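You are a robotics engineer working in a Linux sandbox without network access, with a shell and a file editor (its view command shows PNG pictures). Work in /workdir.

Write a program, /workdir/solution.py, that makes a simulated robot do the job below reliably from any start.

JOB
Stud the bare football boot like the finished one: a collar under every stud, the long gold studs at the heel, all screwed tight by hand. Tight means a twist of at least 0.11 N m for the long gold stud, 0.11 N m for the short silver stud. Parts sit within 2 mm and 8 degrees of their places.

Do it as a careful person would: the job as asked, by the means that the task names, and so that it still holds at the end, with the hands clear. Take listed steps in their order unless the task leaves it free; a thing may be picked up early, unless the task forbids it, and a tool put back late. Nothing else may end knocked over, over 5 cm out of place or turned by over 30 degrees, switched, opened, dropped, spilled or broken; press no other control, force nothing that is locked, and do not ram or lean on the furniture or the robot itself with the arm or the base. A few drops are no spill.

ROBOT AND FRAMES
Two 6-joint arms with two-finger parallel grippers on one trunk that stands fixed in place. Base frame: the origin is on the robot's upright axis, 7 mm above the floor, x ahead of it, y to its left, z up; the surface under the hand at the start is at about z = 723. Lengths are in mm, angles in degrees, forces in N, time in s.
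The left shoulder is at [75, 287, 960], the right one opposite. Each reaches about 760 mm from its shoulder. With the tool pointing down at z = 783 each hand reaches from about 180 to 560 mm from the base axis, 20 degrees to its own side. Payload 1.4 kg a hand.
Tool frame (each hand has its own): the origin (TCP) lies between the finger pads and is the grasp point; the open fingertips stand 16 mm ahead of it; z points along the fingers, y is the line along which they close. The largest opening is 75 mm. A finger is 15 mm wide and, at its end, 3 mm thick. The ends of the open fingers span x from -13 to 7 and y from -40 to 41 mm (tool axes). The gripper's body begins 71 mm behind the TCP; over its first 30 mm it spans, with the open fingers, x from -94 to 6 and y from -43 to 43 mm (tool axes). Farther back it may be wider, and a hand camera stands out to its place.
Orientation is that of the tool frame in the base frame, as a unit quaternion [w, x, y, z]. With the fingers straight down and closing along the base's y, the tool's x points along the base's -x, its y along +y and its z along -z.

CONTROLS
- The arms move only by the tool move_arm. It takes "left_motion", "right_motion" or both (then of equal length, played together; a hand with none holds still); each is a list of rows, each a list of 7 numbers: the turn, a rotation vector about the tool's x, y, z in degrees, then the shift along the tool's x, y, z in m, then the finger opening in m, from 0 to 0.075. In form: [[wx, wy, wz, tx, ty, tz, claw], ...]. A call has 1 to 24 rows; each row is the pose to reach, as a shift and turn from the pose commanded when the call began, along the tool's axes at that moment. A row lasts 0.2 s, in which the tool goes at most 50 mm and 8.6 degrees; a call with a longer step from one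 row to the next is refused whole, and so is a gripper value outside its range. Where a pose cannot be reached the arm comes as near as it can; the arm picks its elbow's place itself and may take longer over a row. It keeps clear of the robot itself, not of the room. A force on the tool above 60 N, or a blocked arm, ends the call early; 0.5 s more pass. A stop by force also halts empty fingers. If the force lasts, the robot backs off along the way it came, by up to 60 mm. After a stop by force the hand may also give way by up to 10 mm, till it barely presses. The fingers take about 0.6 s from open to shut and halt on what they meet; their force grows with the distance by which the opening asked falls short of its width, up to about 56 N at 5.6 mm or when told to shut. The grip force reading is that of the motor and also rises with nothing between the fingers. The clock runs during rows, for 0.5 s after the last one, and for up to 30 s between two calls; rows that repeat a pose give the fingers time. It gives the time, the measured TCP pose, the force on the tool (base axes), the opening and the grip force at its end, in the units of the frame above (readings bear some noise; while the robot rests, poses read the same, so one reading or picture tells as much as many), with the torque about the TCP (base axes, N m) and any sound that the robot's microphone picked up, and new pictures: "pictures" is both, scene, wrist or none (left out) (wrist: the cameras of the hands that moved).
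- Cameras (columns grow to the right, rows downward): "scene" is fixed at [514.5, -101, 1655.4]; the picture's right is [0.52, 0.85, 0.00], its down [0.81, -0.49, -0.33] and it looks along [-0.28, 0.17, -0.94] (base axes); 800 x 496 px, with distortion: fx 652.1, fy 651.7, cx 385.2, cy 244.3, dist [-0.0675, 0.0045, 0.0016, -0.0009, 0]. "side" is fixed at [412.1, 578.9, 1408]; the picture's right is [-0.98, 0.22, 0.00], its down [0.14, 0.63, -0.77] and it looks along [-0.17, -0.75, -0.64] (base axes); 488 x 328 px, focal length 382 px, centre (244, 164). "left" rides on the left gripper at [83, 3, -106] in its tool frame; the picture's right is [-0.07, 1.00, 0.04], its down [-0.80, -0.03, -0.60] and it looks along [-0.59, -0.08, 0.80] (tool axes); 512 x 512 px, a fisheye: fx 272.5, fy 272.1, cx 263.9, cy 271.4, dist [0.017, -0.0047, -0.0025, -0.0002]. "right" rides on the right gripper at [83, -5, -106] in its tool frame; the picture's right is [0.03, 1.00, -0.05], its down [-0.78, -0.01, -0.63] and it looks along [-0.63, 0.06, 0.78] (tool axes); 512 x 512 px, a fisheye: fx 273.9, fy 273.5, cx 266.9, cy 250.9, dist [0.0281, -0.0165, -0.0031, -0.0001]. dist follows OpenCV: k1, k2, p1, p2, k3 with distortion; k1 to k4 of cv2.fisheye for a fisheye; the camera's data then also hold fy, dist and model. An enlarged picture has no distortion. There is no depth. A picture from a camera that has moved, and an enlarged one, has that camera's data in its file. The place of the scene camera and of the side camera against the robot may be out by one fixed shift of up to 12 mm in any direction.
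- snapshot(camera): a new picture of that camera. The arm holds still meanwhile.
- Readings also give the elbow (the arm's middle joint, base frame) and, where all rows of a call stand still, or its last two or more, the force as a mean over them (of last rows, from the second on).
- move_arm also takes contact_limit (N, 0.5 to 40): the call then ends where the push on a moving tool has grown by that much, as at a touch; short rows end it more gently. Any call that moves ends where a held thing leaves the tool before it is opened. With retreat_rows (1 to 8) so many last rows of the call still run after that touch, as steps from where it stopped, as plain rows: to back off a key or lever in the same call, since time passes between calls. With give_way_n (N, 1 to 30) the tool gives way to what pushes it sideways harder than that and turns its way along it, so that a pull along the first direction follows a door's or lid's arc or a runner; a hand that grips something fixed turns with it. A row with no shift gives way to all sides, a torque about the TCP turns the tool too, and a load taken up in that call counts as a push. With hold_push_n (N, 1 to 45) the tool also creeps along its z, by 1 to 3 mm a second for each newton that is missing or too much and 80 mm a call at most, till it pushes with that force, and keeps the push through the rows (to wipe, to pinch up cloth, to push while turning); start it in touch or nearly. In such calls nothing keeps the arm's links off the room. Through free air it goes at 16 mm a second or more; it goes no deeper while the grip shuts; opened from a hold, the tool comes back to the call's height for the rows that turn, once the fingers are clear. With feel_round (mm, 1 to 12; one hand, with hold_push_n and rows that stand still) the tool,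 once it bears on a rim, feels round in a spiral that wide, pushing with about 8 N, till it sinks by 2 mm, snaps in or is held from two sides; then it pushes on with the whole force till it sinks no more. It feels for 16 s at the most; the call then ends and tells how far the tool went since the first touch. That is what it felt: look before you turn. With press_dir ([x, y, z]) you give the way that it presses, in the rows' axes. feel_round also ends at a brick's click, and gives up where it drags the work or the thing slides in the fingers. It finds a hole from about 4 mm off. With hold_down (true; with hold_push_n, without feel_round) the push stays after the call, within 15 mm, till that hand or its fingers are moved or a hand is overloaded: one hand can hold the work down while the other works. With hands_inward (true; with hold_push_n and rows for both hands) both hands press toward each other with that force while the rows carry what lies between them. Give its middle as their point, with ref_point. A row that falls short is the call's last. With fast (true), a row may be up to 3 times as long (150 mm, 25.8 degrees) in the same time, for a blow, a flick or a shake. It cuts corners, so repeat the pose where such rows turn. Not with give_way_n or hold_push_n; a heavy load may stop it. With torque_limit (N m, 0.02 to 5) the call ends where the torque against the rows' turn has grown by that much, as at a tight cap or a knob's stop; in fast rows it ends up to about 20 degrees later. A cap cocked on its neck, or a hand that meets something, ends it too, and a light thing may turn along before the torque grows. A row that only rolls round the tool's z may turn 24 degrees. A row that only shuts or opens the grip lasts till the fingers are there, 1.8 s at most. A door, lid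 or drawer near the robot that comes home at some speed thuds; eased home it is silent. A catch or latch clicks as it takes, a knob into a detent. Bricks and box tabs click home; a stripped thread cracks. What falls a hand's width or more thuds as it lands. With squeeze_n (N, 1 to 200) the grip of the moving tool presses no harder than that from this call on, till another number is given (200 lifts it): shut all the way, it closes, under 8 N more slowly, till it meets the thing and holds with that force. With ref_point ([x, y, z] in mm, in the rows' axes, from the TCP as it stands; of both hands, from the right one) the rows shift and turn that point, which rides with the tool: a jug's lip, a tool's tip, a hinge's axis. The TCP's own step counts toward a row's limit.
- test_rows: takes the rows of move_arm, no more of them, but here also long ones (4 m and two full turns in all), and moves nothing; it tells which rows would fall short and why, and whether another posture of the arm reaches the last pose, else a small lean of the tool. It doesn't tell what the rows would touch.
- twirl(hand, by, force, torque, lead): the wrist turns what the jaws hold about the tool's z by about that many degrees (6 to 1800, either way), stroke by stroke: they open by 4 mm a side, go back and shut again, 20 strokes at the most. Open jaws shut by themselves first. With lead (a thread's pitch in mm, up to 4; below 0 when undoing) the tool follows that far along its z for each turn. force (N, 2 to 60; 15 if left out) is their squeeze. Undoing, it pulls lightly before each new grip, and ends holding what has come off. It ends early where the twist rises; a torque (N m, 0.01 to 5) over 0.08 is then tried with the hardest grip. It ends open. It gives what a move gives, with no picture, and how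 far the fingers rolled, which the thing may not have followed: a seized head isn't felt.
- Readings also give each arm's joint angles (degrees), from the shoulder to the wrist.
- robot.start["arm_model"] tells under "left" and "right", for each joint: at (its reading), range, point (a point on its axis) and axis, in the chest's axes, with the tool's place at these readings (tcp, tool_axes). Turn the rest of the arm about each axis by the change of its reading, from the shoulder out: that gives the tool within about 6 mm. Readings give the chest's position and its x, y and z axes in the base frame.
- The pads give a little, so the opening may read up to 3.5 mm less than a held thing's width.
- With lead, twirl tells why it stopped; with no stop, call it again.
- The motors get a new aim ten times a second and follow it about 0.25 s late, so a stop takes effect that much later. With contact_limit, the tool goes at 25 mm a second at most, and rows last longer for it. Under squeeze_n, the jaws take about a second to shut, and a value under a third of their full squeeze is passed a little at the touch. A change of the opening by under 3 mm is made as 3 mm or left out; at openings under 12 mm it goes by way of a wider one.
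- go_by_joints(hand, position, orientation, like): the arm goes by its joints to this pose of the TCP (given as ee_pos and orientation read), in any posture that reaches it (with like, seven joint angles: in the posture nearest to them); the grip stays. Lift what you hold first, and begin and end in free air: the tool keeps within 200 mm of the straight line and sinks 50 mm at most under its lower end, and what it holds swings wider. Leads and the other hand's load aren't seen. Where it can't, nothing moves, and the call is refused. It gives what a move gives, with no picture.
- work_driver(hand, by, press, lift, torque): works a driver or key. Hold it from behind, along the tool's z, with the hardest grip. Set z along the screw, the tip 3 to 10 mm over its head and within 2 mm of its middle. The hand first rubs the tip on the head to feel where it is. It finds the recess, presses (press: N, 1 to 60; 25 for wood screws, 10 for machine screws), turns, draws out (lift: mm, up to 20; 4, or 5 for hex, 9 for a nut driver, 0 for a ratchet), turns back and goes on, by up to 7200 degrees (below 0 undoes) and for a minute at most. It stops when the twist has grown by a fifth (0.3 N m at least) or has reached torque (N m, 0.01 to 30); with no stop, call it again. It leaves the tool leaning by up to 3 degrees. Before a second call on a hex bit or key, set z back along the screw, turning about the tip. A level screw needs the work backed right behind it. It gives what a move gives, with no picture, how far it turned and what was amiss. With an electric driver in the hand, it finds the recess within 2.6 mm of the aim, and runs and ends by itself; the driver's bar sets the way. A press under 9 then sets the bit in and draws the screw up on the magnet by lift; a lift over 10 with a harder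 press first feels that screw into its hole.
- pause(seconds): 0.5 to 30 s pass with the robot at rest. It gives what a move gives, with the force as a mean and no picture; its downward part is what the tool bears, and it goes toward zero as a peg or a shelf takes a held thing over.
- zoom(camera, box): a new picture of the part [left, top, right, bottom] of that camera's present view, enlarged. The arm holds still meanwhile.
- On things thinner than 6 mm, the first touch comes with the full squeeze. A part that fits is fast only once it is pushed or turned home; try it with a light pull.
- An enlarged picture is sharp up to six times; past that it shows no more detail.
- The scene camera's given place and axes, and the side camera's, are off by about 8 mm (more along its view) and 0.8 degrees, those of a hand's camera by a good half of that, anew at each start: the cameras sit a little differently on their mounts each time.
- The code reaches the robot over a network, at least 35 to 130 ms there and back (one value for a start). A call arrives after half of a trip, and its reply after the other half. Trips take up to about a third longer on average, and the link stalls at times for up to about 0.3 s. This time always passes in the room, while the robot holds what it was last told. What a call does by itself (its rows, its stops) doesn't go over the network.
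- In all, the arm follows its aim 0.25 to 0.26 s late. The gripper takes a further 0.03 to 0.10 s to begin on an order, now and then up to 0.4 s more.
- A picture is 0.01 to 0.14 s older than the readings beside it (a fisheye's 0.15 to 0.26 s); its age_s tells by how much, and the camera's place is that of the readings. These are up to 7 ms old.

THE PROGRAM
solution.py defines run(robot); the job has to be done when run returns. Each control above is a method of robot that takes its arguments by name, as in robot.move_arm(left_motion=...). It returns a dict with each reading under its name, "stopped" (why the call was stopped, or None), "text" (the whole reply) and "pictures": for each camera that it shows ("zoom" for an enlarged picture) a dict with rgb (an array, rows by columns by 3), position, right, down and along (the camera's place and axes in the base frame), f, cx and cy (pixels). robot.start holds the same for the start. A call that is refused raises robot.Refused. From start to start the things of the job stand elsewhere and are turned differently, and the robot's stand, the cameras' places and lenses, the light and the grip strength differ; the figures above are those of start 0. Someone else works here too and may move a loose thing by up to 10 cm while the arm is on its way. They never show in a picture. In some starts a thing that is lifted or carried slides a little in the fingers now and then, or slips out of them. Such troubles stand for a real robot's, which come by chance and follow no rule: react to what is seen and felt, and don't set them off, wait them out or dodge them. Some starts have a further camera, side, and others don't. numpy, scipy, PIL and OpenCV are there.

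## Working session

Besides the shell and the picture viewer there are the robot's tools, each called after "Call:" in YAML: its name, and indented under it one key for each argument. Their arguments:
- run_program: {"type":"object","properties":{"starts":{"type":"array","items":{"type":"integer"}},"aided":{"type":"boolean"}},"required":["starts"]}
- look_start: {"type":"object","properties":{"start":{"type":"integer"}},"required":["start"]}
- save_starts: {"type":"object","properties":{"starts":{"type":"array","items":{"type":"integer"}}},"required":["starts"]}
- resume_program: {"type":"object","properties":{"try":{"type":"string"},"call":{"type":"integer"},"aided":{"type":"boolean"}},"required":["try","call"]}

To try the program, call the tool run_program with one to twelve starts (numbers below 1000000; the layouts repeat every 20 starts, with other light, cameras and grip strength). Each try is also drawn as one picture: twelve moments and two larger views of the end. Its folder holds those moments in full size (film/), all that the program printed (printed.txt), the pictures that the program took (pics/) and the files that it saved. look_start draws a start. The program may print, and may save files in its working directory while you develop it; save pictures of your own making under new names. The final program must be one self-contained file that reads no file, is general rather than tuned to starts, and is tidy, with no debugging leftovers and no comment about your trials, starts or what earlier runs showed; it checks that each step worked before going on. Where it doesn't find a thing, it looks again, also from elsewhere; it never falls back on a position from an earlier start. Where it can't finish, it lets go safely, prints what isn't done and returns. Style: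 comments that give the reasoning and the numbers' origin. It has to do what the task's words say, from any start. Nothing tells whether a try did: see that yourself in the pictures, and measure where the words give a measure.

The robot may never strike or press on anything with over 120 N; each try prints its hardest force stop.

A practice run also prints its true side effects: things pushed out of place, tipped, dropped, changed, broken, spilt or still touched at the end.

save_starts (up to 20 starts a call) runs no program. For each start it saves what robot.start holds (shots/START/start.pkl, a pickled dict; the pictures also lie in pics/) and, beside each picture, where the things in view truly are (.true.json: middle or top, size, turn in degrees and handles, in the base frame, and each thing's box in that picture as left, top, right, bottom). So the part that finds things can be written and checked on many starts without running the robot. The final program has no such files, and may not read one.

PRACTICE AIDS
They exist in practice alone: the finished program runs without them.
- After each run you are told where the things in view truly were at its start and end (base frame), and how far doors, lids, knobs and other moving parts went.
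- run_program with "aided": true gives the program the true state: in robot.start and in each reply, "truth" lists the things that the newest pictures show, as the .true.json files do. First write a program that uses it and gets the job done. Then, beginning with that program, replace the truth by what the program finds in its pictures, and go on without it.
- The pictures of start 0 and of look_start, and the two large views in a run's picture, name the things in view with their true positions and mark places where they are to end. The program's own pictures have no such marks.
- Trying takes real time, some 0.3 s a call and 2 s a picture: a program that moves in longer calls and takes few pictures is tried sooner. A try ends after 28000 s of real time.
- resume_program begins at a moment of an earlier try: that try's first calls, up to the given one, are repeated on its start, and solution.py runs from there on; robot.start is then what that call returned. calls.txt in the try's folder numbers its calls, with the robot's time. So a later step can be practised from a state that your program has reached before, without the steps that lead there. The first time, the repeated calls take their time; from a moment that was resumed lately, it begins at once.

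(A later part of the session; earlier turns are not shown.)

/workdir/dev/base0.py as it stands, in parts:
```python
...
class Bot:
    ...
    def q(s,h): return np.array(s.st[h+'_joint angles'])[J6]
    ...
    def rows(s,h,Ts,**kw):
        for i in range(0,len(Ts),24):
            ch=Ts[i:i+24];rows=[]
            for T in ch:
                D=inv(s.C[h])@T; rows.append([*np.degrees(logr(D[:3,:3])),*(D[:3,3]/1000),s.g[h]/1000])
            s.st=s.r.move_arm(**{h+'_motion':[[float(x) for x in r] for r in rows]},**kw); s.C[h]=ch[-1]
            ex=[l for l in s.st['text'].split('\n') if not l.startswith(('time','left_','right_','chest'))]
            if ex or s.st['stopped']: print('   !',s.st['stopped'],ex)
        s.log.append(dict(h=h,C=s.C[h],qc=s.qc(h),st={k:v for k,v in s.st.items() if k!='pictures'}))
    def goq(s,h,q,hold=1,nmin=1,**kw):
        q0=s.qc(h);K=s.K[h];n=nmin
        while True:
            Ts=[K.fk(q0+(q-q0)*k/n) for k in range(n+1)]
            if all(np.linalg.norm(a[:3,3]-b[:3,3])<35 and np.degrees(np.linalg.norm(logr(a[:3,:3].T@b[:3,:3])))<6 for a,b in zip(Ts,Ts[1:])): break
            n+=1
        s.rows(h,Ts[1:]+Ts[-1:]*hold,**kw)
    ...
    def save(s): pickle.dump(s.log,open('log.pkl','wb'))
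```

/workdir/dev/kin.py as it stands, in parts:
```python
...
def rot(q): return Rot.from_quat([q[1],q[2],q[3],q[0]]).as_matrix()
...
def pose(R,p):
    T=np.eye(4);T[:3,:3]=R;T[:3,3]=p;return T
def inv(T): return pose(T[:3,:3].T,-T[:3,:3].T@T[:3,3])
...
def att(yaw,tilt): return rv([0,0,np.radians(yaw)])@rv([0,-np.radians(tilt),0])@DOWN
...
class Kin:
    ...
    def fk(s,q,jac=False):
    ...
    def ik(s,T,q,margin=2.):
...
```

```bash
cd /workdir; ls runs; cat runs/003*/printed.txt
```

```text
002_start0
003_start0
   ! None ["right joints allow a turn about the tool's z of: [110.0, -120.0]"]
   ! None ["right joints allow a turn about the tool's z of: [110.0, -120.0]"]
0.0 [-0.48  1.09  0.84 -1.29  0.64 -0.64] [ 0.48 -1.09 -0.84  1.29 -0.64  0.64] [-0.3, 1.3, 3.4] [0.04, 0.14, -0.02]
   ! None ["right joints allow a turn about the tool's z of: [110.0, -120.0]"]
0.5 [-0.08  1.29  0.34 -0.69  0.74 -0.14] [ 0.58 -0.79  0.16  1.19 -0.24  0.64] [-0.8, 0.0, 3.0] [0.03, 0.15, 0.01]
   ! None ["right joints allow a turn about the tool's z of: [110.0, -130.0]"]
1.0 [ 0.22  1.39  0.34 -0.19  1.04  0.26] [ 0.78 -0.39  0.66  1.19 -0.04  0.74] [-0.2, -0.3, 3.4] [0.02, 0.07, 0.07]
   ! None ["right joints allow a turn about the tool's z of: [110.0, -130.0]"]
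1.5 [0.42 0.99 0.84 0.21 0.64 0.56] [1.08 0.51 0.66 1.29 0.86 0.94] [0.8, -1.7, 2.0] [0.02, -0.04, 0.1]
   ! None ["right joints allow a turn about the tool's z of: [110.0, -130.0]"]
2.0 [0.52 1.29 0.44 0.71 0.84 0.76] [1.48 0.71 1.56 1.29 1.16 1.24] [1.1, -1.2, 2.5] [0.05, -0.06, 0.11]
   ! None ["right joints allow a turn about the tool's z of: [110.0, -130.0]"]
2.5 [0.42 1.09 0.74 1.01 0.64 0.66] [2.08 1.41 1.76 1.49 1.86 1.84] [1.1, -1.3, 3.0] [0.1, -0.14, 0.12]
   ! None ["right joints allow a turn about the tool's z of: [110.0, -130.0]"]
3.0 [0.42 0.99 0.64 1.11 0.64 0.76] [2.58 2.01 2.36 1.89 2.36 2.24] [-0.1, -0.7, 2.6] [0.06, -0.1, 0.14]
   ! None ["right joints allow a turn about the tool's z of: [110.0, -130.0]"]
2.75 [0.17 0.74 0.39 0.56 0.39 0.51] [2.58 2.01 2.36 2.19 2.36 2.24] [-0.7, -0.8, 0.9] [0.0, -0.05, 0.04]
   ! None ["right joints allow a turn about the tool's z of: [110.0, -130.0]"]
2.5 [0.02 0.49 0.14 0.31 0.14 0.36] [2.48 2.01 2.36 2.19 2.36 2.14] [-1.6, -1.0, 0.2] [0.04, -0.07, 0.05]
   ! None ["right joints allow a turn about the tool's z of: [110.0, -130.0]"]
2.25 [-0.03  0.24 -0.11  0.06 -0.11  0.11] [2.28 2.01 2.36 2.19 2.36 2.14] [-0.7, 0.1, 0.1] [-0.02, 0.04, -0.05]
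   ! None ["right joints allow a turn about the tool's z of: [110.0, -130.0]"]
2.0 [-0.18 -0.01 -0.36 -0.19 -0.26 -0.14] [2.18 2.01 2.36 2.19 2.26 2.14] [-2.2, -0.6, -0.9] [-0.01, -0.01, -0.02]
   ! None ["right joints allow a turn about the tool's z of: [110.0, -130.0]"]
1.75 [-0.43 -0.26 -0.61 -0.44 -0.51 -0.39] [2.18 2.01 2.36 2.19 2.26 2.14] [-3.1, -0.4, -1.4] [-0.04, 0.06, -0.06]
   ! None ["right joints allow a turn about the tool's z of: [110.0, -130.0]"]
1.5 [-0.48 -0.41 -0.66 -0.59 -0.76 -0.44] [1.98 1.91 2.16 2.09 2.26 1.94] [-3.1, -0.2, -2.2] [-0.03, 0.08, -0.12]
   ! None ["right joints allow a turn about the tool's z of: [110.0, -130.0]"]
1.25 [-0.43 -0.66 -0.81 -0.84 -0.81 -0.29] [1.68 1.91 2.06 2.09 2.06 1.54] [-4.0, -0.8, -3.3] [-0.04, 0.06, -0.1]
   ! None ["right joints allow a turn about the tool's z of: [110.0, -120.0]"]
1.0 [-0.28 -0.91 -0.66 -1.09 -0.56 -0.34] [1.28 1.91 1.66 2.09 1.56 1.34] [-3.3, -0.8, -3.0] [-0.02, 0.06, -0.14]
   ! None ["right joints allow a turn about the tool's z of: [110.0, -120.0]"]
0.75 [-0.33 -1.16 -0.81 -1.34 -0.51 -0.49] [1.08 1.91 1.56 2.09 1.26 1.24] [-2.6, 0.0, -3.4] [-0.05, 0.06, -0.16]
   ! None ["right joints allow a turn about the tool's z of: [110.0, -120.0]"]
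0.5 [-0.28 -1.31 -0.96 -0.99 -0.66 -0.54] [0.78 1.81 1.46 1.49 1.16 1.04] [0.3, 1.6, -2.7] [-0.07, 0.1, -0.14]
   ! None ["right joints allow a turn about the tool's z of: [110.0, -120.0]"]
0.25 [-0.53 -1.46 -0.91 -1.14 -0.81 -0.59] [0.78 1.71 1.16 1.39 1.06 0.84] [-1.7, 1.2, -3.9] [-0.03, 0.09, -0.1]
   ! None ["right joints allow a turn about the tool's z of: [110.0, -120.0]"]
0.0 [-0.48 -1.51 -0.96 -1.19 -0.86 -0.54] [0.48 1.51 0.96 1.19 0.86 0.54] [-2.2, 1.2, -3.8] [-0.07, 0.14, -0.1]
   ! None ["right joints allow a turn about the tool's z of: [110.0, -120.0]"]
-0.25 [-0.43 -1.46 -0.81 -1.34 -0.91 -0.59] [0.18 1.21 0.56 1.09 0.66 0.34] [0.0, 1.5, -4.2] [-0.07, 0.12, -0.1]
   ! None ["right joints allow a turn about the tool's z of: [110.0, -120.0]"]
-0.5 [-0.38 -1.51 -0.66 -1.29 -0.96 -0.74] [-0.12  1.01  0.16  0.79  0.46  0.24] [-0.4, 1.3, -3.3] [-0.08, 0.1, -0.12]
   ! None ["right joints allow a turn about the tool's z of: [110.0, -120.0]"]
-0.75 [-0.33 -1.26 -0.91 -1.14 -0.51 -0.49] [-0.42  0.51  0.16  0.39 -0.24 -0.26] [-1.0, 0.9, -3.1] [-0.09, 0.04, -0.08]
   ! None ["right joints allow a turn about the tool's z of: [110.0, -120.0]"]
-1.0 [-0.38 -1.51 -0.76 -1.19 -0.56 -0.64] [-0.62  0.51 -0.24  0.19 -0.44 -0.36] [-0.2, 1.5, -4.1] [-0.07, 0.1, -0.11]
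   ! None ["right joints allow a turn about the tool's z of: [110.0, -120.0]"]
-1.25 [-0.43 -1.36 -0.81 -1.24 -0.71 -0.69] [-0.82  0.11 -0.44 -0.01 -0.54 -0.56] [0.1, 0.7, -2.3] [-0.06, 0.11, -0.08]
   ! None ["right joints allow a turn about the tool's z of: [110.0, -120.0]"]
-1.5 [-0.68 -1.31 -1.06 -0.69 -0.96 -0.64] [-0.82 -0.19 -0.44 -0.81 -0.54 -0.86] [-0.2, 1.7, -3.2] [-0.07, 0.12, -0.12]
   ! None ["right joints allow a turn about the tool's z of: [110.0, -120.0]"]
-1.75 [-0.63 -1.56 -0.81 -0.94 -0.91 -0.69] [-1.12 -0.19 -0.94 -0.81 -0.84 -1.06] [-0.7, 1.9, -3.7] [-0.03, 0.09, -0.15]
   ! None ["right joints allow a turn about the tool's z of: [110.0, -120.0]"]
-2.0 [-0.58 -1.51 -0.66 -1.09 -0.86 -0.84] [-1.42 -0.49 -1.34 -0.91 -1.14 -1.16] [0.5, 2.1, -3.5] [-0.06, 0.1, -0.11]
   ! None ["right joints allow a turn about the tool's z of: [110.0, -120.0]"]
-2.25 [-0.53 -1.36 -0.91 -1.14 -0.81 -0.39] [-1.72 -0.89 -1.34 -1.11 -1.44 -1.86] [-0.7, 1.2, -3.6] [-0.06, 0.11, -0.1]
   ! None ["right joints allow a turn about the tool's z of: [110.0, -120.0]"]
-2.5 [-0.48 -1.51 -1.06 -1.09 -0.66 -0.64] [-2.02 -0.99 -1.44 -1.41 -1.84 -1.86] [-0.9, 0.9, -5.2] [-0.05, 0.13, -0.12]
   ! None ["right joints allow a turn about the tool's z of: [110.0, -120.0]"]
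-2.75 [-0.53 -1.36 -1.01 -1.14 -0.81 -0.69] [-2.22 -1.39 -1.74 -1.61 -1.94 -2.06] [-1.3, 1.2, -4.0] [-0.07, 0.1, -0.1]
   ! None ["right joints allow a turn about the tool's z of: [110.0, -120.0]"]
-3.0 [-0.58 -1.41 -1.26 -0.99 -0.86 -0.74] [-2.42 -1.59 -1.74 -2.01 -2.14 -2.26] [-0.9, 1.5, -4.0] [-0.09, 0.11, -0.12]
   ! None ["right joints allow a turn about the tool's z of: [110.0, -120.0]"]
-2.5 [-0.18 -0.91 -0.76 -0.39 -0.46 -0.24] [-2.32 -1.59 -1.74 -2.11 -2.04 -2.26] [-0.2, 1.1, -1.5] [0.02, 0.05, -0.1]
   ! None ["right joints allow a turn about the tool's z of: [110.0, -120.0]"]
-2.0 [ 0.02 -0.41 -0.26  0.11 -0.06  0.16] [-2.02 -1.59 -1.74 -2.11 -1.94 -2.16] [1.3, -1.0, -0.3] [0.02, 0.04, 0.03]
   ! None ["right joints allow a turn about the tool's z of: [110.0, -120.0]"]
-1.5 [ 0.52 -0.01  0.24  0.61  0.44  0.66] [-2.02 -1.49 -1.74 -2.11 -1.94 -2.16] [2.3, 0.3, 1.1] [-0.02, -0.02, 0.04]
   ! None ["right joints allow a turn about the tool's z of: [110.0, -120.0]"]
-1.0 [0.32 0.49 0.74 0.71 0.64 0.66] [-1.32 -1.49 -1.74 -1.71 -1.64 -1.66] [-1.8, -0.8, 2.0] [0.05, -0.08, 0.15]
   ! None ["right joints allow a turn about the tool's z of: [110.0, -120.0]"]
-0.5 [0.52 0.99 0.44 1.11 0.94 0.96] [-1.02 -1.49 -0.94 -1.61 -1.44 -1.46] [1.6, -1.3, 2.3] [0.03, -0.07, 0.13]
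   ! None ["right joints allow a turn about the tool's z of: [110.0, -120.0]"]
0.0 [0.52 1.19 0.54 1.11 0.74 0.76] [-0.52 -1.19 -0.54 -1.11 -0.74 -0.76] [0.3, -0.9, 2.1] [0.08, -0.07, 0.12]
   ! None ["right joints allow a turn about the tool's z of: [110.0, -120.0]"]
0.5 [0.42 1.19 0.44 1.21 0.84 0.86] [ 0.08 -0.69  0.06 -0.71 -0.34 -0.36] [0.3, -1.3, 2.7] [0.03, -0.1, 0.12]
   ! None ["right joints allow a turn about the tool's z of: [110.0, -130.0]"]
1.0 [0.42 0.99 0.64 1.31 0.74 0.66] [ 0.58  0.01  0.36 -0.31  0.26  0.34] [0.6, -1.7, 2.8] [0.02, -0.07, 0.08]
   ! None ["right joints allow a turn about the tool's z of: [110.0, -130.0]"]
1.5 [0.52 1.09 0.54 1.21 0.94 0.76] [0.98 0.41 0.96 0.29 0.56 0.74] [1.3, -1.8, 2.2] [0.09, -0.11, 0.1]
   ! None ["right joints allow a turn about the tool's z of: [110.0, -130.0]"]
2.0 [0.32 1.19 0.54 1.11 0.54 0.76] [1.68 0.81 1.46 0.89 1.46 1.24] [-0.6, -1.3, 1.9] [0.06, -0.09, 0.12]
   ! None ["right joints allow a turn about the tool's z of: [110.0, -130.0]"]
2.5 [0.52 1.09 0.64 1.01 0.74 1.06] [1.98 1.41 1.86 1.49 1.76 1.44] [0.7, -1.0, 2.8] [0.06, -0.08, 0.11]
   ! None ["right joints allow a turn about the tool's z of: [110.0, -130.0]"]
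3.0 [0.52 1.09 0.64 0.91 0.84 0.66] [2.48 1.91 2.36 2.09 2.16 2.34] [0.5, -0.9, 1.8] [0.08, -0.11, 0.11]
pause [0.52 1.09 0.64 0.91 0.84 0.66]
pause [0.52 1.09 0.64 0.91 0.84 0.66]
pause [0.52 1.09 0.64 0.91 0.84 0.66]
   ! None ["right joints allow a turn about the tool's z of: [110.0, -130.0]"]
[ 0.82 -1.38 -2.75 -2.9   1.88  2.48] [-0.36 -1.5  -0.81 -1.09 -0.18  0.23]
   ! None ["right joints allow a turn about the tool's z of: [120.0, -120.0]"]
[ 0.64  1.38  0.26  2.61  1.9  -2.98] [-0.34  0.96  0.7   1.12 -0.17 -0.53]
   ! None ["right joints allow a turn about the tool's z of: [110.0, -120.0]"]
[ 2.14 -2.8   1.38 -1.95  2.18  0.25] [ 0.56 -1.51  1.12 -1.93  0.02  1.31]
   ! None ["right joints allow a turn about the tool's z of: [110.0, -120.0]"]
[-1.2  -0.46 -2.83 -2.25  1.02  0.88] [-0.49  0.92 -0.59 -1.24 -0.84  0.64]
   ! None ["right joints allow a turn about the tool's z of: [110.0, -130.0]"]
[ 0.69 -0.7   2.98  2.89  1.11  0.9 ] [ 0.31  0.69  0.83  0.9  -0.65  0.56]
   ! None ["right joints allow a turn about the tool's z of: [110.0, -120.0]"]
[ 1.13 -0.67 -2.19  1.33  0.15 -1.14] [ 0.35  0.72 -0.85 -0.96 -0.81 -0.78]
   ! None ["right joints allow a turn about the tool's z of: [110.0, -120.0]"]
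[-0.08  2.34  2.6  -0.85  0.43 -1.07] [-0.57  0.82  0.85 -1.44 -0.63 -0.61]
   ! None ["right joints allow a turn about the tool's z of: [110.0, -120.0]"]
[ 0.57 -0.97 -0.65  2.34 -1.64  0.74] [-0.12 -1.09 -1.11  1.16 -0.9   0.8 ]
   ! None ["right joints allow a turn about the tool's z of: [120.0, -120.0]"]
[-2.5   2.    1.72 -1.56  2.26 -2.65] [-0.28  1.18  0.97 -1.55  1.2  -0.99]
   ! None ["right joints allow a turn about the tool's z of: [120.0, -120.0]"]
[-0.98 -2.1  -0.3   1.78 -1.62 -2.69] [ 0.43 -0.91 -0.96  0.69 -0.78 -0.43]
   ! None ["right joints allow a turn about the tool's z of: [110.0, -120.0]"]
[-0.57 -1.81 -2.46  0.48 -1.21  1.03] [ 0.44 -0.62 -1.31 -0.6  -0.37  1.59]
   ! None ["right joints allow a turn about the tool's z of: [110.0, -130.0]"]
[-1.8   2.65 -0.81 -2.37  0.77  2.56] [-0.39  0.74  0.43 -1.25  0.91  0.82]
   ! None ["right joints allow a turn about the tool's z of: [120.0, -130.0]"]
   ! None ["right joints allow a turn about the tool's z of: [120.0, -130.0]"]
0.0 [  2.24   7.72   6.73  16.45 -11.4    5.23] [ -2.24  -7.72  -6.73 -16.45  11.4   -5.23] [7.8, -3.6, 24.2] [-0.63, -0.39, 0.16]
   ! None ["right joints allow a turn about the tool's z of: [120.0, -130.0]"]
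0.5 [  2.34   8.12   7.13  17.15 -11.7    5.83] [ -1.84  -7.62  -6.63 -16.65  12.2   -5.33] [9.5, -4.0, 26.2] [-0.56, -0.35, 0.29]
   ! None ["right joints allow a turn about the tool's z of: [110.0, -130.0]"]
1.0 [  2.34   8.42   7.43  17.95 -12.2    6.33] [ -1.34  -7.42  -6.43 -16.95  13.2   -5.33] [8.8, -3.7, 28.3] [-0.68, -0.34, 0.28]
   ! None ["right joints allow a turn about the tool's z of: [110.0, -130.0]"]
1.5 [  2.34   8.72   7.83  18.65 -12.9    6.83] [ -0.84  -7.22  -6.33 -17.15  14.4   -5.33] [6.7, -3.7, 29.2] [-0.7, -0.42, 0.32]
   ! None ["right joints allow a turn about the tool's z of: [110.0, -130.0]"]
2.0 [  2.34   8.92   8.33  19.25 -13.7    7.23] [ -0.34  -6.92  -6.33 -17.25  15.7   -5.23] [8.9, -4.1, 28.7] [-0.74, -0.4, 0.34]
   ! stopped in row 2 (right hand): the arm was blocked (hand on something outside); the commanded pose is now the measured one ["right joints allow a turn about the tool's z of: [120.0, -120.0]", 'stops so far: 1', 'stopped in row 2 (right hand): the arm was blocked (hand on something outside); the commanded pose is now the measured one']
2.5 [  2.64  10.12   9.33  20.55 -15.9    7.83] [ -0.14  -7.62  -6.83 -18.05  18.4   -5.33] [0.2, -0.4, 3.1] [-0.12, -0.05, -0.03]
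   ! None ["right joints allow a turn about the tool's z of: [120.0, -120.0]", 'stops so far: 1']
3.0 [  3.14  10.62   9.83  21.25 -15.8    8.43] [ -0.14  -7.62  -6.83 -18.25  18.8   -5.43] [0.6, -1.9, 4.4] [-0.06, 0.14, 0.05]
   ! None ["right joints allow a turn about the tool's z of: [120.0, -120.0]", 'stops so far: 1']
2.75 [  2.89  10.37   9.68  21.   -16.05   8.18] [ -0.14  -7.62  -6.93 -18.25  18.8   -5.43] [-3.4, -4.3, 3.3] [-0.05, 0.05, 0.02]
   ! None ["right joints allow a turn about the tool's z of: [120.0, -120.0]", 'stops so far: 1']
2.5 [  2.64  10.12   9.33  20.75 -16.3    7.93] [ -0.14  -7.62  -6.83 -18.25  18.8   -5.43] [0.5, -1.0, 3.3] [-0.05, 0.04, -0.03]
   ! None ["right joints allow a turn about the tool's z of: [120.0, -120.0]", 'stops so far: 1']
2.25 [  2.39   9.97   9.08  20.5  -16.45   7.78] [ -0.14  -7.72  -6.83 -18.25  18.7   -5.53] [1.5, -1.2, 3.1] [-0.13, -0.04, -0.1]
   ! None ["right joints allow a turn about the tool's z of: [120.0, -120.0]", 'stops so far: 1']
2.0 [  2.14   9.72   8.83  20.25 -16.6    7.53] [ -0.14  -7.72  -6.83 -18.25  18.6   -5.53] [2.6, 0.8, 3.0] [-0.09, -0.03, -0.11]
   ! None ["right joints allow a turn about the tool's z of: [120.0, -120.0]", 'stops so far: 1']
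1.75 [  1.99   9.47   8.58  20.1  -16.85   7.38] [ -0.24  -7.72  -6.83 -18.35  18.6   -5.63] [3.7, 2.3, 2.3] [-0.11, -0.14, -0.17]
   ! None ["right joints allow a turn about the tool's z of: [120.0, -120.0]", 'stops so far: 1']
1.5 [  1.74   9.22   8.43  19.75 -17.     7.23] [ -0.24  -7.72  -6.93 -18.25  18.5   -5.73] [0.7, 0.5, 1.2] [-0.09, -0.13, -0.21]
   ! None ["right joints allow a turn about the tool's z of: [120.0, -120.0]", 'stops so far: 1']
1.25 [  1.59   9.07   8.08  19.5  -17.05   7.38] [ -0.34  -7.82  -6.83 -18.25  18.3   -6.13] [3.8, 3.2, 0.9] [-0.05, -0.18, -0.22]
   ! None ["right joints allow a turn about the tool's z of: [120.0, -120.0]", 'stops so far: 1']
1.0 [  1.34   8.82   7.83  19.25 -17.2    7.53] [ -0.34  -7.82  -6.83 -18.25  18.2   -6.53] [4.2, 3.2, 0.3] [-0.05, -0.15, -0.17]
   ! None ["right joints allow a turn about the tool's z of: [120.0, -120.0]", 'stops so far: 1']
0.75 [  1.29   8.87   7.48  19.1  -16.65   7.58] [ -0.54  -8.12  -6.73 -18.35  17.4   -6.83] [6.4, 4.6, 0.5] [-0.1, -0.01, -0.14]
   ! None ["right joints allow a turn about the tool's z of: [120.0, -120.0]", 'stops so far: 1']
0.5 [  1.24   8.72   7.13  18.85 -16.3    7.53] [ -0.74  -8.22  -6.63 -18.35  16.8   -7.03] [6.9, 3.2, -0.9] [-0.08, 0.04, -0.17]
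   ! None ["right joints allow a turn about the tool's z of: [120.0, -120.0]", 'stops so far: 1']
0.25 [  1.09   9.17   6.88  19.8  -14.75   7.58] [ -0.84  -8.92  -6.63 -19.55  15.    -7.33] [4.7, 3.4, 0.5] [-0.1, 0.08, -0.08]
   ! None ["right joints allow a turn about the tool's z of: [120.0, -110.0]", 'stops so far: 1']
0.0 [  0.84   9.62   6.63  20.35 -13.7    7.43] [ -0.84  -9.62  -6.63 -20.35  13.7   -7.43] [5.3, 3.0, 0.0] [-0.08, 0.06, -0.11]
   ! None ["right joints allow a turn about the tool's z of: [120.0, -110.0]", 'stops so far: 1']
-0.25 [  0.59   9.47   6.38  20.1  -13.75   7.18] [ -0.84  -9.72  -6.63 -20.35  13.5   -7.43] [5.3, 3.4, -0.3] [-0.08, 0.05, -0.13]
   ! None ["right joints allow a turn about the tool's z of: [120.0, -110.0]", 'stops so far: 1']
-0.5 [  0.54   9.82   6.13  19.85 -13.1    7.23] [ -1.04 -10.32  -6.63 -20.35  12.6   -7.73] [3.7, 2.8, -1.0] [-0.1, 0.06, -0.11]
   ! None ["right joints allow a turn about the tool's z of: [120.0, -110.0]", 'stops so far: 1']
-0.75 [  0.29   9.97   5.88  20.   -13.25   6.98] [ -1.04 -10.72  -6.63 -20.75  12.5   -7.73] [5.6, 3.5, -1.0] [-0.1, 0.11, -0.11]
   ! None ["right joints allow a turn about the tool's z of: [120.0, -110.0]", 'stops so far: 1']
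-1.0 [  0.04  10.22   5.63  20.35 -13.     7.23] [ -1.04 -11.22  -6.63 -21.35  12.    -8.23] [4.8, 3.8, 0.4] [-0.05, 0.04, -0.14]
   ! None ["right joints allow a turn about the tool's z of: [120.0, -110.0]", 'stops so far: 1']
-1.25 [ -0.11  10.07   5.38  20.2  -12.75   7.18] [ -1.14 -11.32  -6.63 -21.45  11.5   -8.43] [4.5, 3.2, -1.7] [-0.07, 0.05, -0.12]
   ! None ["right joints allow a turn about the tool's z of: [120.0, -110.0]", 'stops so far: 1']
-1.5 [ -0.36  10.12   5.13  20.15 -12.7    7.13] [ -1.14 -11.62  -6.63 -21.65  11.2   -8.63] [2.9, 3.2, -1.5] [-0.04, 0.06, -0.11]
   ! None ["right joints allow a turn about the tool's z of: [120.0, -110.0]", 'stops so far: 1']
-1.75 [ -0.51  10.17   4.98  20.   -12.55   7.18] [ -1.24 -11.92  -6.73 -21.75  10.8   -8.93] [2.0, 3.3, -1.8] [-0.11, 0.11, -0.1]
   ! None ["right joints allow a turn about the tool's z of: [120.0, -110.0]", 'stops so far: 1']
-2.0 [ -0.76  10.52   4.73  19.95 -12.1    7.13] [ -1.24 -12.52  -6.73 -21.95  10.1   -9.13] [2.2, 3.3, -1.9] [-0.07, 0.07, -0.11]
   ! None ["right joints allow a turn about the tool's z of: [120.0, -110.0]", 'stops so far: 1']
-2.25 [ -1.01  10.77   4.48  20.5  -12.35   6.98] [ -1.24 -13.02  -6.73 -22.75  10.1   -9.23] [3.0, 3.8, -0.2] [-0.06, 0.1, -0.12]
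   ! None ["right joints allow a turn about the tool's z of: [120.0, -110.0]", 'stops so far: 1']
-2.5 [ -1.06  11.12   4.23  20.55 -12.     7.23] [ -1.44 -13.62  -6.73 -23.05   9.5   -9.73] [3.6, 4.7, 0.0] [-0.05, 0.11, -0.12]
   ! None ["right joints allow a turn about the tool's z of: [120.0, -110.0]", 'stops so far: 1']
-2.75 [ -1.21  11.27   3.98  20.5  -12.05   6.98] [ -1.54 -14.02  -6.73 -23.25   9.3   -9.73] [3.7, 4.6, -1.1] [-0.08, 0.1, -0.09]
   ! None ["right joints allow a turn about the tool's z of: [120.0, -110.0]", 'stops so far: 1']
-3.0 [ -1.16  11.32   3.73  20.35 -11.6    7.23] [ -1.84 -14.32  -6.73 -23.35   8.6  -10.23] [2.4, 3.5, -1.7] [-0.07, 0.09, -0.12]
   ! None ["right joints allow a turn about the tool's z of: [120.0, -110.0]", 'stops so far: 1']
-2.5 [ -0.66  11.72   4.23  20.95 -11.2    7.73] [ -1.84 -14.22  -6.73 -23.45   8.7  -10.23] [3.5, 2.5, 1.5] [-0.05, 0.05, -0.03]
   ! None ["right joints allow a turn about the tool's z of: [120.0, -110.0]", 'stops so far: 1']
-2.0 [ -0.26  12.22   4.63  21.45 -10.7    8.13] [ -1.74 -14.22  -6.63 -23.45   8.7  -10.13] [2.4, 2.0, 2.6] [0.04, 0.11, 0.06]
   ! None ["right joints allow a turn about the tool's z of: [120.0, -110.0]", 'stops so far: 1']
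-1.5 [  0.04  12.72   5.13  21.85 -11.3    8.53] [ -1.54 -14.22  -6.63 -23.35   9.8  -10.03] [-1.3, -0.9, 1.1] [0.04, -0.05, 0.12]
   ! None ["right joints allow a turn about the tool's z of: [120.0, -110.0]", 'stops so far: 1']
-1.0 [  0.44  12.12   5.63  22.05 -11.5    8.63] [ -1.44 -13.12  -6.63 -23.05  10.5   -9.63] [-1.7, -3.1, 1.4] [0.06, -0.08, 0.09]
   ! None ["right joints allow a turn about the tool's z of: [120.0, -110.0]", 'stops so far: 1']
-0.5 [  0.84  11.92   6.13  21.75 -11.9    8.43] [ -1.34 -12.42  -6.63 -22.25  11.4   -8.93] [-1.3, -2.8, 0.3] [0.08, -0.08, 0.16]
   ! None ["right joints allow a turn about the tool's z of: [120.0, -120.0]", 'stops so far: 1']
0.0 [  1.24  11.72   6.63  21.55 -11.9    8.53] [ -1.24 -11.72  -6.63 -21.55  11.9   -8.53] [-1.6, -2.7, 1.7] [0.07, -0.05, 0.16]
   ! None ["right joints allow a turn about the tool's z of: [120.0, -120.0]", 'stops so far: 1']
0.5 [  1.34  11.62   7.13  21.95 -12.6    8.33] [ -0.84 -11.12  -6.63 -21.45  13.1   -7.83] [-0.1, -1.7, 1.7] [0.08, -0.01, 0.1]
   ! None ["right joints allow a turn about the tool's z of: [120.0, -120.0]", 'stops so far: 1']
1.0 [  1.74  11.02   7.63  21.25 -12.6    8.63] [ -0.74 -10.02  -6.63 -20.25  13.6   -7.63] [-0.4, -3.6, 0.7] [0.11, -0.06, 0.12]
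   ! None ["right joints allow a turn about the tool's z of: [120.0, -120.0]", 'stops so far: 1']
1.5 [  2.04  10.82   8.13  21.35 -13.2    8.43] [ -0.54  -9.32  -6.63 -19.85  14.7   -6.93] [-0.8, -3.0, 1.8] [0.13, -0.06, 0.11]
   ! None ["right joints allow a turn about the tool's z of: [120.0, -120.0]", 'stops so far: 1']
2.0 [  2.34  10.82   8.63  21.45 -13.7    8.63] [ -0.34  -8.82  -6.63 -19.45  15.7   -6.63] [-1.2, -3.1, 1.8] [-0.03, 0.04, 0.15]
   ! None ["right joints allow a turn about the tool's z of: [120.0, -120.0]", 'stops so far: 1']
2.5 [  2.54  11.02   9.13  22.05 -14.4    9.03] [ -0.04  -8.52  -6.63 -19.55  16.9   -6.53] [0.3, -1.9, 2.6] [-0.03, 0.07, 0.19]
   ! None ["right joints allow a turn about the tool's z of: [120.0, -120.0]", 'stops so far: 1']
3.0 [  2.84  10.92   9.63  22.85 -15.2    8.93] [  0.16  -7.92  -6.63 -19.85  18.2   -5.93] [0.3, -1.9, 3.9] [-0.09, 0.0, 0.19]
pause [  2.84  10.82   9.63  22.75 -15.5    8.73]
pause [  2.84  10.82   9.63  22.75 -15.5    8.73]
pause [  2.84  10.82   9.63  22.75 -15.5    8.73]
   ! None ["right joints allow a turn about the tool's z of: [120.0, -120.0]", 'stops so far: 1']
[-0.36  2.73 -0.   -0.45  0.72  2.97] [  0.78  10.65   7.23  19.5  -14.58   8.5 ]
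   ! None ["right joints allow a turn about the tool's z of: [120.0, -120.0]", 'stops so far: 1']
[ 2.69 -0.24  1.55 -0.02  0.18  1.71] [  1.93   8.68   7.38  20.93 -14.52   8.15]
   ! None ["right joints allow a turn about the tool's z of: [120.0, -120.0]", 'stops so far: 1']
[-0.51  1.41  1.27  2.59 -2.31  1.37] [  0.12  10.43   7.5   22.74 -14.21   7.81]
   ! None ["right joints allow a turn about the tool's z of: [120.0, -120.0]", 'stops so far: 1']
[ 2.56  2.81 -2.91  2.18  2.89  2.74] [  1.5   11.43   6.22  20.83 -13.61   8.68]
   ! None ["right joints allow a turn about the tool's z of: [120.0, -110.0]", 'stops so far: 1']
[-2.11  2.84  2.34  1.93 -0.12 -1.61] [  1.03  11.06  10.27  20.08 -13.72   5.53]
   ! None ["right joints allow a turn about the tool's z of: [120.0, -120.0]", 'stops so far: 1']
[ 1.81  2.54 -1.4   0.23 -0.34  2.59] [  1.55  10.67   6.83  18.38 -14.34   9.02]
   ! None ["right joints allow a turn about the tool's z of: [120.0, -110.0]", 'stops so far: 1']
[-2.76  1.39  0.69 -2.83  1.32 -2.9 ] [ -0.02   9.62   8.72  17.62 -11.38   5.83]
   ! None ["right joints allow a turn about the tool's z of: [130.0, -110.0]", 'stops so far: 1']
[ 1.55  0.08  2.57 -2.6   2.05 -2.6 ] [  1.98   8.3    8.2   20.34 -12.45   8.33]
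   ! None ["right joints allow a turn about the tool's z of: [120.0, -110.0]", 'stops so far: 1']
[-0.93 -0.42  2.8   0.37 -1.45 -1.55] [  0.5    8.41   8.33  22.32 -14.05   8.58]
   ! None ["right joints allow a turn about the tool's z of: [120.0, -110.0]", 'stops so far: 1']
[ 2.33 -1.64 -2.25 -1.27  0.52  0.32] [  0.56   9.88   3.48  21.28 -13.08   9.76]
   ! None ["right joints allow a turn about the tool's z of: [120.0, -110.0]", 'stops so far: 1']
[ 1.86  0.36 -1.27 -0.52  1.91  0.76] [  0.39  11.79   4.96  22.02 -12.69   9.59]
   ! None ["right joints allow a turn about the tool's z of: [130.0, -110.0]", 'stops so far: 1']
[ 2.75 -0.78  0.32  0.56  2.09 -2.13] [  1.09  10.54   6.55  22.91 -13.31   8.11]
```

View /workdir/runs/003_start0/film.png

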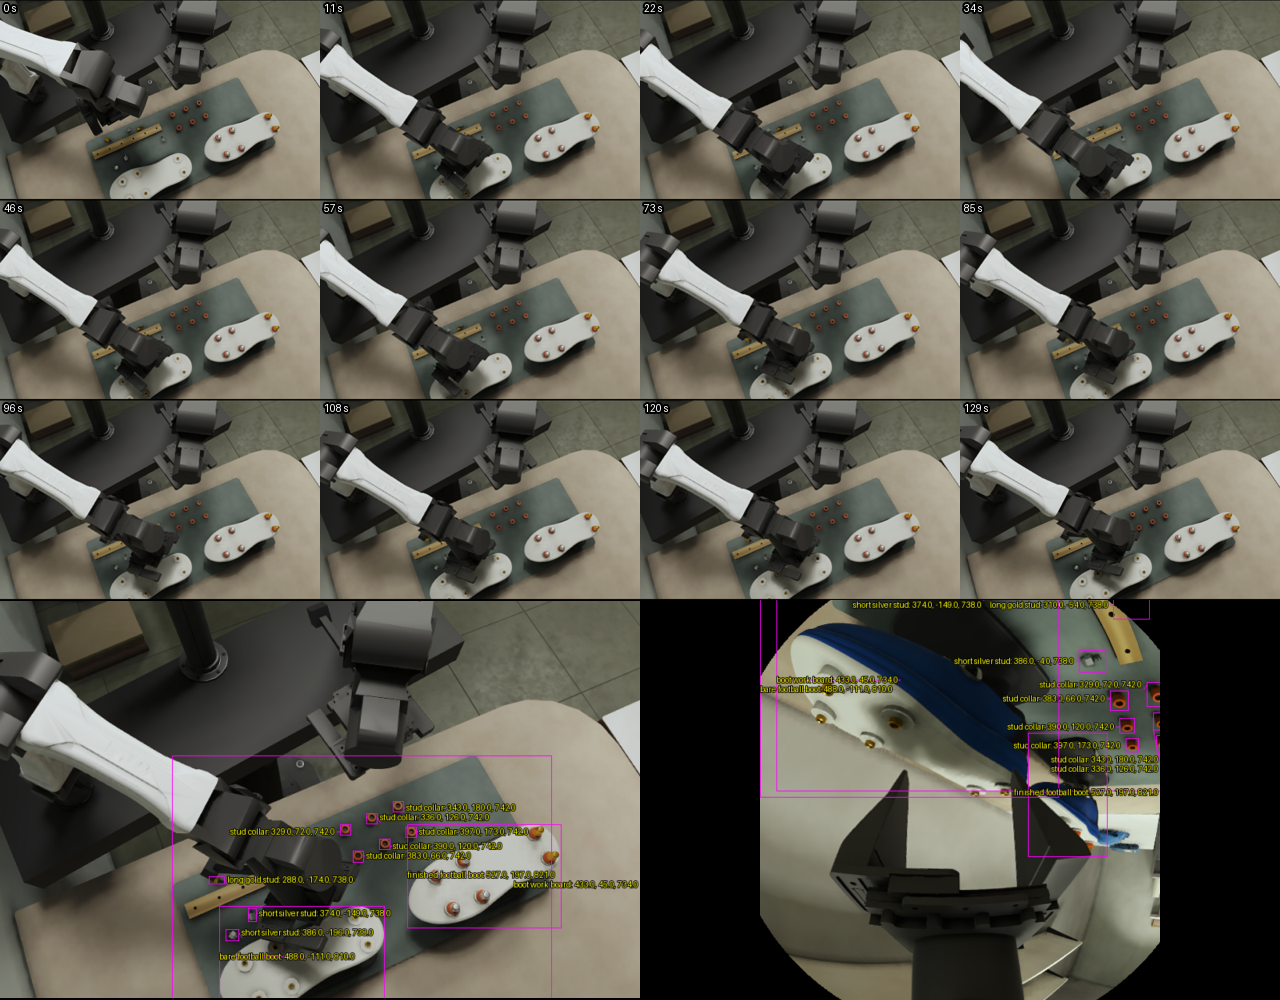

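```bash
cd /workdir && sed -i "s/if not l.startswith(('time','left_','right_','chest'))\]/if not l.startswith(('time','left_','right_','chest','stops so')) and 'joints allow' not in l]/" dev/base0.py && cat > dev/e2.py <<'E'
def run(robot):
    b=Bot(robot);h='right';K=b.K[h]
    T=pose(att(20,45),[470,-100,980])
    q0,e=K.ik(T,b.q(h)); b.goq(h,q0)
    band=np.array([.45,1.3,.75,1.15,.8,.7])
    for j in range(6):
        for n in (1,2):
          for f in ((1.0,1.3,1.6,1.9,2.2,2.6,3.0) if n==1 else (1.0,1.2,1.4,1.6,2.0)):
            for sg in (1,1,1,-1,-1,-1):
                qm=b.q(h); e=np.zeros(6); e[j]=sg*f*band[j]
                p0=b.T(h)[:3,3]
                b.rows(h,[K.fk(qm+e)]*n+[K.fk(qm)])
                Jv=K.fk(qm,True)[1][:3,j]
                b.log[-1].update(j=j,n=n,f=f,sg=sg,dq=Jv@(b.T(h)[:3,3]-p0)/(Jv@Jv),dqr=b.q(h)-qm)
    b.save()
E
cat dev/kin.py dev/base0.py dev/e2.py > solution.py
```

```text
(no output)
```

Call:
run_program:
  starts: [0]
  aided: true

```text
start 0: the program ran to its end; ended at 445 s after 433 calls; force stops 0; side effects: none; picture: runs/004_start0/film.png
truly, at the start (base frame, mm): stud collar middle [343.0, 180.0, 742.0], turned -97.0 degrees; stud collar middle [336.0, 126.0, 742.0], turned -97.0 degrees; stud collar middle [329.0, 72.0, 742.0], turned -97.0 degrees; stud collar middle [397.0, 173.0, 742.0], turned -97.0 degrees; stud collar middle [390.0, 119.0, 742.0], turned -97.0 degrees; stud collar middle [383.0, 66.0, 742.0], turned -97.0 degrees; long gold stud middle [311.0, -54.0, 738.0], turned 3.0 degrees; long gold stud middle [288.0, -174.0, 738.0], turned -48.0 degrees; short silver stud middle [387.0, -4.0, 738.0], turned 84.0 degrees; short silver stud middle [300.0, -93.0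, 738.0], turned -96.0 degrees; short silver stud middle [374.0, -149.0, 738.0], turned 73.0 degrees; short silver stud middle [386.0, -196.0, 738.0], turned 112.0 degrees; bare football boot middle [488.0, -111.0, 810.0], turned -97.0 degrees; boot work board middle [433.0, 44.0, 734.0], turned -97.0 degrees; finished football boot middle [527.0, 197.0, 821.0], turned -97.0 degrees
truly, at the end (base frame, mm): stud collar middle [343.0, 180.0, 742.0], turned -97.0 degrees; stud collar middle [336.0, 126.0, 742.0], turned -97.0 degrees; stud collar middle [329.0, 72.0, 742.0], turned -97.0 degrees; stud collar middle [397.0, 173.0, 742.0], turned -97.0 degrees; stud collar middle [390.0, 119.0, 742.0], turned -97.0 degrees; stud collar middle [383.0, 66.0, 742.0], turned -97.0 degrees; long gold stud middle [311.0, -54.0, 738.0], turned 3.0 degrees; long gold stud middle [288.0, -174.0, 738.0], turned -48.0 degrees; short silver stud middle [387.0, -4.0, 738.0], turned 84.0 degrees; short silver stud middle [300.0, -93.0, 738.0], turned -96.0 degrees; short silver stud middle [374.0, -149.0, 738.0], turned 73.0 degrees; short silver stud middle [386.0, -196.0, 738.0], turned 112.0 degrees; bare football boot middle [488.0, -111.0, 810.0], turned -97.0 degrees; boot work board middle [433.0, 44.0, 734.0], turned -97.0 degrees; finished football boot middle [527.0, 197.0, 821.0], turned -97.0 degrees
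```

```bash
cd /workdir; python3 - <<'E'
import pickle,glob,numpy as np
np.set_printoptions(precision=2,suppress=True,linewidth=170)
L=[l for l in pickle.load(open(glob.glob('runs/004*/log.pkl')[0],'rb')) if 'j' in l]
for i in range(0,len(L),6):
    l=L[i];print(l['j'],l['n'],l['f'],np.array([x['dq'] for x in L[i:i+6]]))
E
```

```text
0 1 1.0 [ 0.2  -0.03  0.02 -0.01 -0.03  0.03]
0 1 1.3 [ 0.08  0.05 -0.03 -0.03 -0.02 -0.08]
0 1 1.6 [ 0.06 -0.05  0.05 -0.11 -0.01 -0.01]
0 1 1.9 [ 0.03  0.03 -0.02 -0.04  0.07  0.06]
0 1 2.2 [-0.03  0.04  0.02  0.06 -0.03 -0.04]
0 1 2.6 [-0.01  0.03 -0.03 -0.06  0.11 -0.06]
0 1 3.0 [ 0.1   0.16  0.17  0.   -0.06 -0.11]
0 2 1.0 [-0.03  0.05 -0.02  0.    0.    0.02]
0 2 1.2 [ 0.01 -0.01  0.01 -0.04  0.    0.01]
0 2 1.4 [ 0.07  0.13  0.09  0.03 -0.07 -0.03]
0 2 1.6 [ 0.02  0.02 -0.02  0.02  0.   -0.14]
0 2 2.0 [-0.03  0.1   0.02 -0.24 -0.1  -0.03]
1 1 1.0 [ 0.03  0.04 -0.    0.   -0.01  0.  ]
1 1 1.3 [ 0.05  0.03  0.08 -0.   -0.01  0.01]
1 1 1.6 [ 0.28  0.14  0.47 -0.01 -0.01 -0.  ]
1 1 1.9 [ 0.55  0.57  0.47 -0.08  0.   -0.12]
1 1 2.2 [ 0.54  0.28  0.43 -0.51 -0.16 -0.34]
1 1 2.6 [ 1.13  0.76  1.01 -0.71 -0.28 -0.24]
1 1 3.0 [ 1.85  1.05  1.24 -1.33 -0.63 -1.02]
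1 2 1.0 [ 0.    0.05  0.05 -0.01 -0.    0.  ]
1 2 1.2 [ 0.16  0.22  0.53  0.01  0.03 -0.  ]
1 2 1.4 [ 0.75  0.54  0.87 -0.15 -0.33 -0.36]
1 2 1.6 [ 0.94  0.74  0.81 -0.35 -0.22 -0.1 ]
1 2 2.0 [ 1.17  0.73  0.05 -0.63 -0.63 -0.96]
2 1 1.0 [-0.05 -0.    0.01 -0.    0.   -0.01]
2 1 1.3 [ 0.01 -0.    0.   -0.01  0.01  0.  ]
2 1 1.6 [-0.    0.11  0.01 -0.01  0.01 -0.01]
2 1 1.9 [ 0.05  0.03  0.13 -0.    0.01 -0.  ]
2 1 2.2 [ 0.38  0.23  0.01 -0.06 -0.02  0.  ]
2 1 2.6 [ 0.64  0.25  0.24 -0.   -0.37 -0.33]
2 1 3.0 [ 0.42  0.37  0.6  -0.23 -0.01 -0.18]
2 2 1.0 [0.   0.15 0.   0.   0.   0.  ]
2 2 1.2 [ 0.   -0.05  0.   -0.01  0.02  0.  ]
2 2 1.4 [ 0.06  0.13  0.   -0.02  0.   -0.  ]
2 2 1.6 [ 0.05  0.19  0.01 -0.22  0.01 -0.03]
2 2 2.0 [ 0.26  0.01  0.01 -0.02 -0.62  0.18]
3 1 1.0 [ 0.04  0.   -0.01 -0.01  0.02 -0.02]
3 1 1.3 [ 0.09  0.01 -0.   -0.03 -0.03 -0.06]
3 1 1.6 [ 0.04  0.08 -0.02 -0.27 -0.11  0.  ]
3 1 1.9 [ 0.29  0.21  0.12 -0.34 -0.25 -0.32]
3 1 2.2 [ 0.37  0.38  0.04 -0.6  -0.35 -0.39]
3 1 2.6 [ 0.63  0.43  0.55 -0.56 -0.47 -0.49]
3 1 3.0 [ 0.8   0.59  0.47 -1.03 -0.55 -0.54]
3 2 1.0 [ 0.18  0.08  0.11 -0.04  0.02 -0.1 ]
3 2 1.2 [ 0.01  0.    0.   -0.14 -0.   -0.21]
3 2 1.4 [ 0.38  0.2   0.28 -0.5  -0.18 -0.5 ]
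3 2 1.6 [ 0.3   0.35  0.26 -0.62 -0.63 -0.71]
3 2 2.0 [ 1.02  0.74  0.73 -0.69 -0.73 -0.87]
4 1 1.0 [-0.06  0.    0.08 -0.11 -0.02  0.2 ]
4 1 1.3 [ 0.12 -0.02  0.02 -0.31  0.08 -0.05]
4 1 1.6 [ 0.08  0.03  0.28  0.08 -0.12 -0.08]
4 1 1.9 [ 0.02 -0.09  0.2  -0.05  0.26  0.11]
4 1 2.2 [-0.03  0.    0.23 -0.15 -0.08 -0.23]
4 1 2.6 [ 0.14  0.46  0.34 -0.48 -0.34  0.08]
4 1 3.0 [ 0.51  0.17  0.37 -0.32 -0.16 -0.14]
4 2 1.0 [-0.05  0.    0.   -0.14 -0.11 -0.08]
4 2 1.2 [ 0.03 -0.03  0.15 -0.08 -0.09 -0.11]
4 2 1.4 [0.01 0.27 0.38 0.21 0.08 0.05]
4 2 1.6 [ 0.08  0.09  0.31  0.07  0.03 -0.03]
4 2 2.0 [ 0.05  0.16  0.28 -0.08 -0.61 -0.28]
5 1 1.0 [ 0.29  0.58 -0.12 -0.58  0.29 -0.26]
5 1 1.3 [ 0.13  0.33 -0.45  0.83  0.46 -0.74]
5 1 1.6 [-0.12  0.58  0.    0.12 -0.7  -0.29]
5 1 1.9 [ 0.29  0.24  0.17 -0.12  0.12  0.17]
5 1 2.2 [ 0.65  0.24  0.17 -0.58 -0.9  -0.7 ]
5 1 2.6 [ 0.    1.15  0.32  0.   -0.53 -0.16]
5 1 3.0 [ 0.45  0.66  0.29 -0.41 -1.03 -1.32]
5 2 1.0 [ 0.29 -0.29  0.41  0.    0.29  0.  ]
5 2 1.2 [ 0.01  0.29  0.64 -0.93 -0.05 -0.7 ]
5 2 1.4 [ 0.46  0.12 -0.46  0.33 -0.17  0.05]
5 2 1.6 [-0.16 -0.92  0.29 -0.7  -0.24  0.12]
5 2 2.0 [ 1.16 -0.04 -0.29  0.17 -0.41 -0.12]
```

```bash
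cd /workdir && cat >> dev/base0.py <<'E'
def camT(p): return pose(Rot.from_matrix(np.array([p['right'],p['down'],p['along']]).T).as_matrix(),p['position'])
def lens(p,X):
    X=np.atleast_2d(X);f=np.array([p['f'],p.get('fy',p['f'])]);c=np.array([p['cx'],p['cy']])
    if p.get('model')=='fisheye':
        r=np.hypot(X[:,0],X[:,1])+1e-9;t=np.arctan2(r,X[:,2]);k=p['dist']
        return X[:,:2]*(t*(1+k[0]*t**2+k[1]*t**4+k[2]*t**6+k[3]*t**8)/r)[:,None]*f+c
    u=X[:,:2]/X[:,2:]
    if p.get('model')=='radial':
        k=p['dist'];x,y=u.T;r2=x*x+y*y;s=1+k[0]*r2+k[1]*r2**2+k[4]*r2**3
        u=np.c_[x*s+2*k[2]*x*y+k[3]*(r2+2*x*x),y*s+k[2]*(r2+2*y*y)+2*k[3]*x*y]
    return u*f+c
def tf(T,X): return np.asarray(X,float)@T[:3,:3].T+T[:3,3]
def zoom_at(b,cam,X,half):
    p=b.r.start['pictures'][cam];T=camT(p)
    if cam in b.K:
        s=b.r.start;T=b.T(cam)@inv(pose(rot(s[cam+'_orientation']),s[cam+'_ee_pos']))@T
    u=lens(p,tf(inv(T),X))[0];H,W=p['rgb'].shape[:2];hy=half*H/W
    u=np.clip(u,[half,hy],[W-half,H-hy])
    return b.r.zoom(camera=cam,box=[int(u[0]-half),int(u[1]-hy),int(u[0]+half),int(u[1]+hy)])
E
cat > dev/e3.py <<'E'
def run(robot):
    b=Bot(robot);h='right';K=b.K[h]
    for X in ([500,-17,885],[480,-165,885],[538,290,895],[520,145,895],[330,-50,745],[315,-170,745],[363,122,745]):
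        zoom_at(b,'scene',X,66)
    zoom_at(b,'side',[500,-17,885],40)
    b.g[h]=30
    def mv(h,yaw,tilt,p):
        q,e=b.K[h].ik(pose(att(yaw,tilt),p),b.q(h)); print(h,yaw,tilt,p,round(e,1),q); b.goq(h,q,hold=2,pictures='wrist')
    heel=[500,-17,885]
    mv(h,30,20,[450,-60,980])
    mv(h,30,30,[500,-17,950]); zoom_at(b,h,heel,60)
    mv(h,30,45,[500,-17,925]); zoom_at(b,h,heel,60);zoom_at(b,h,[480,-14,885],30)
    mv(h,30,60,[500,-17,925]); zoom_at(b,h,heel,60);zoom_at(b,h,[480,-14,885],30)
    mv(h,30,45,[500,-17,960])
    mv('left',-55,55,[430,90,1030]); zoom_at(b,'left',b.T(h)[:3,3],42);zoom_at(b,'left',b.T(h)[:3,3],100)
    mv('left',-20,55,[480,200,1000])
    mv('left',0,58,[520,290,945]); zoom_at(b,'left',[518,293,895],42)
    mv('left',-20,58,[500,150,940]); zoom_at(b,'left',[495,150,895],60)
    mv('left',0,30,[400,300,1030])
    mv(h,70,10,[440,-90,980])
    mv(h,110,-30,[480,-40,950]); zoom_at(b,h,heel,60);zoom_at(b,h,[480,-14,885],30)
    b.save()
E
cat dev/kin.py dev/base0.py dev/e3.py > solution.py
```

```text
(no output)
```

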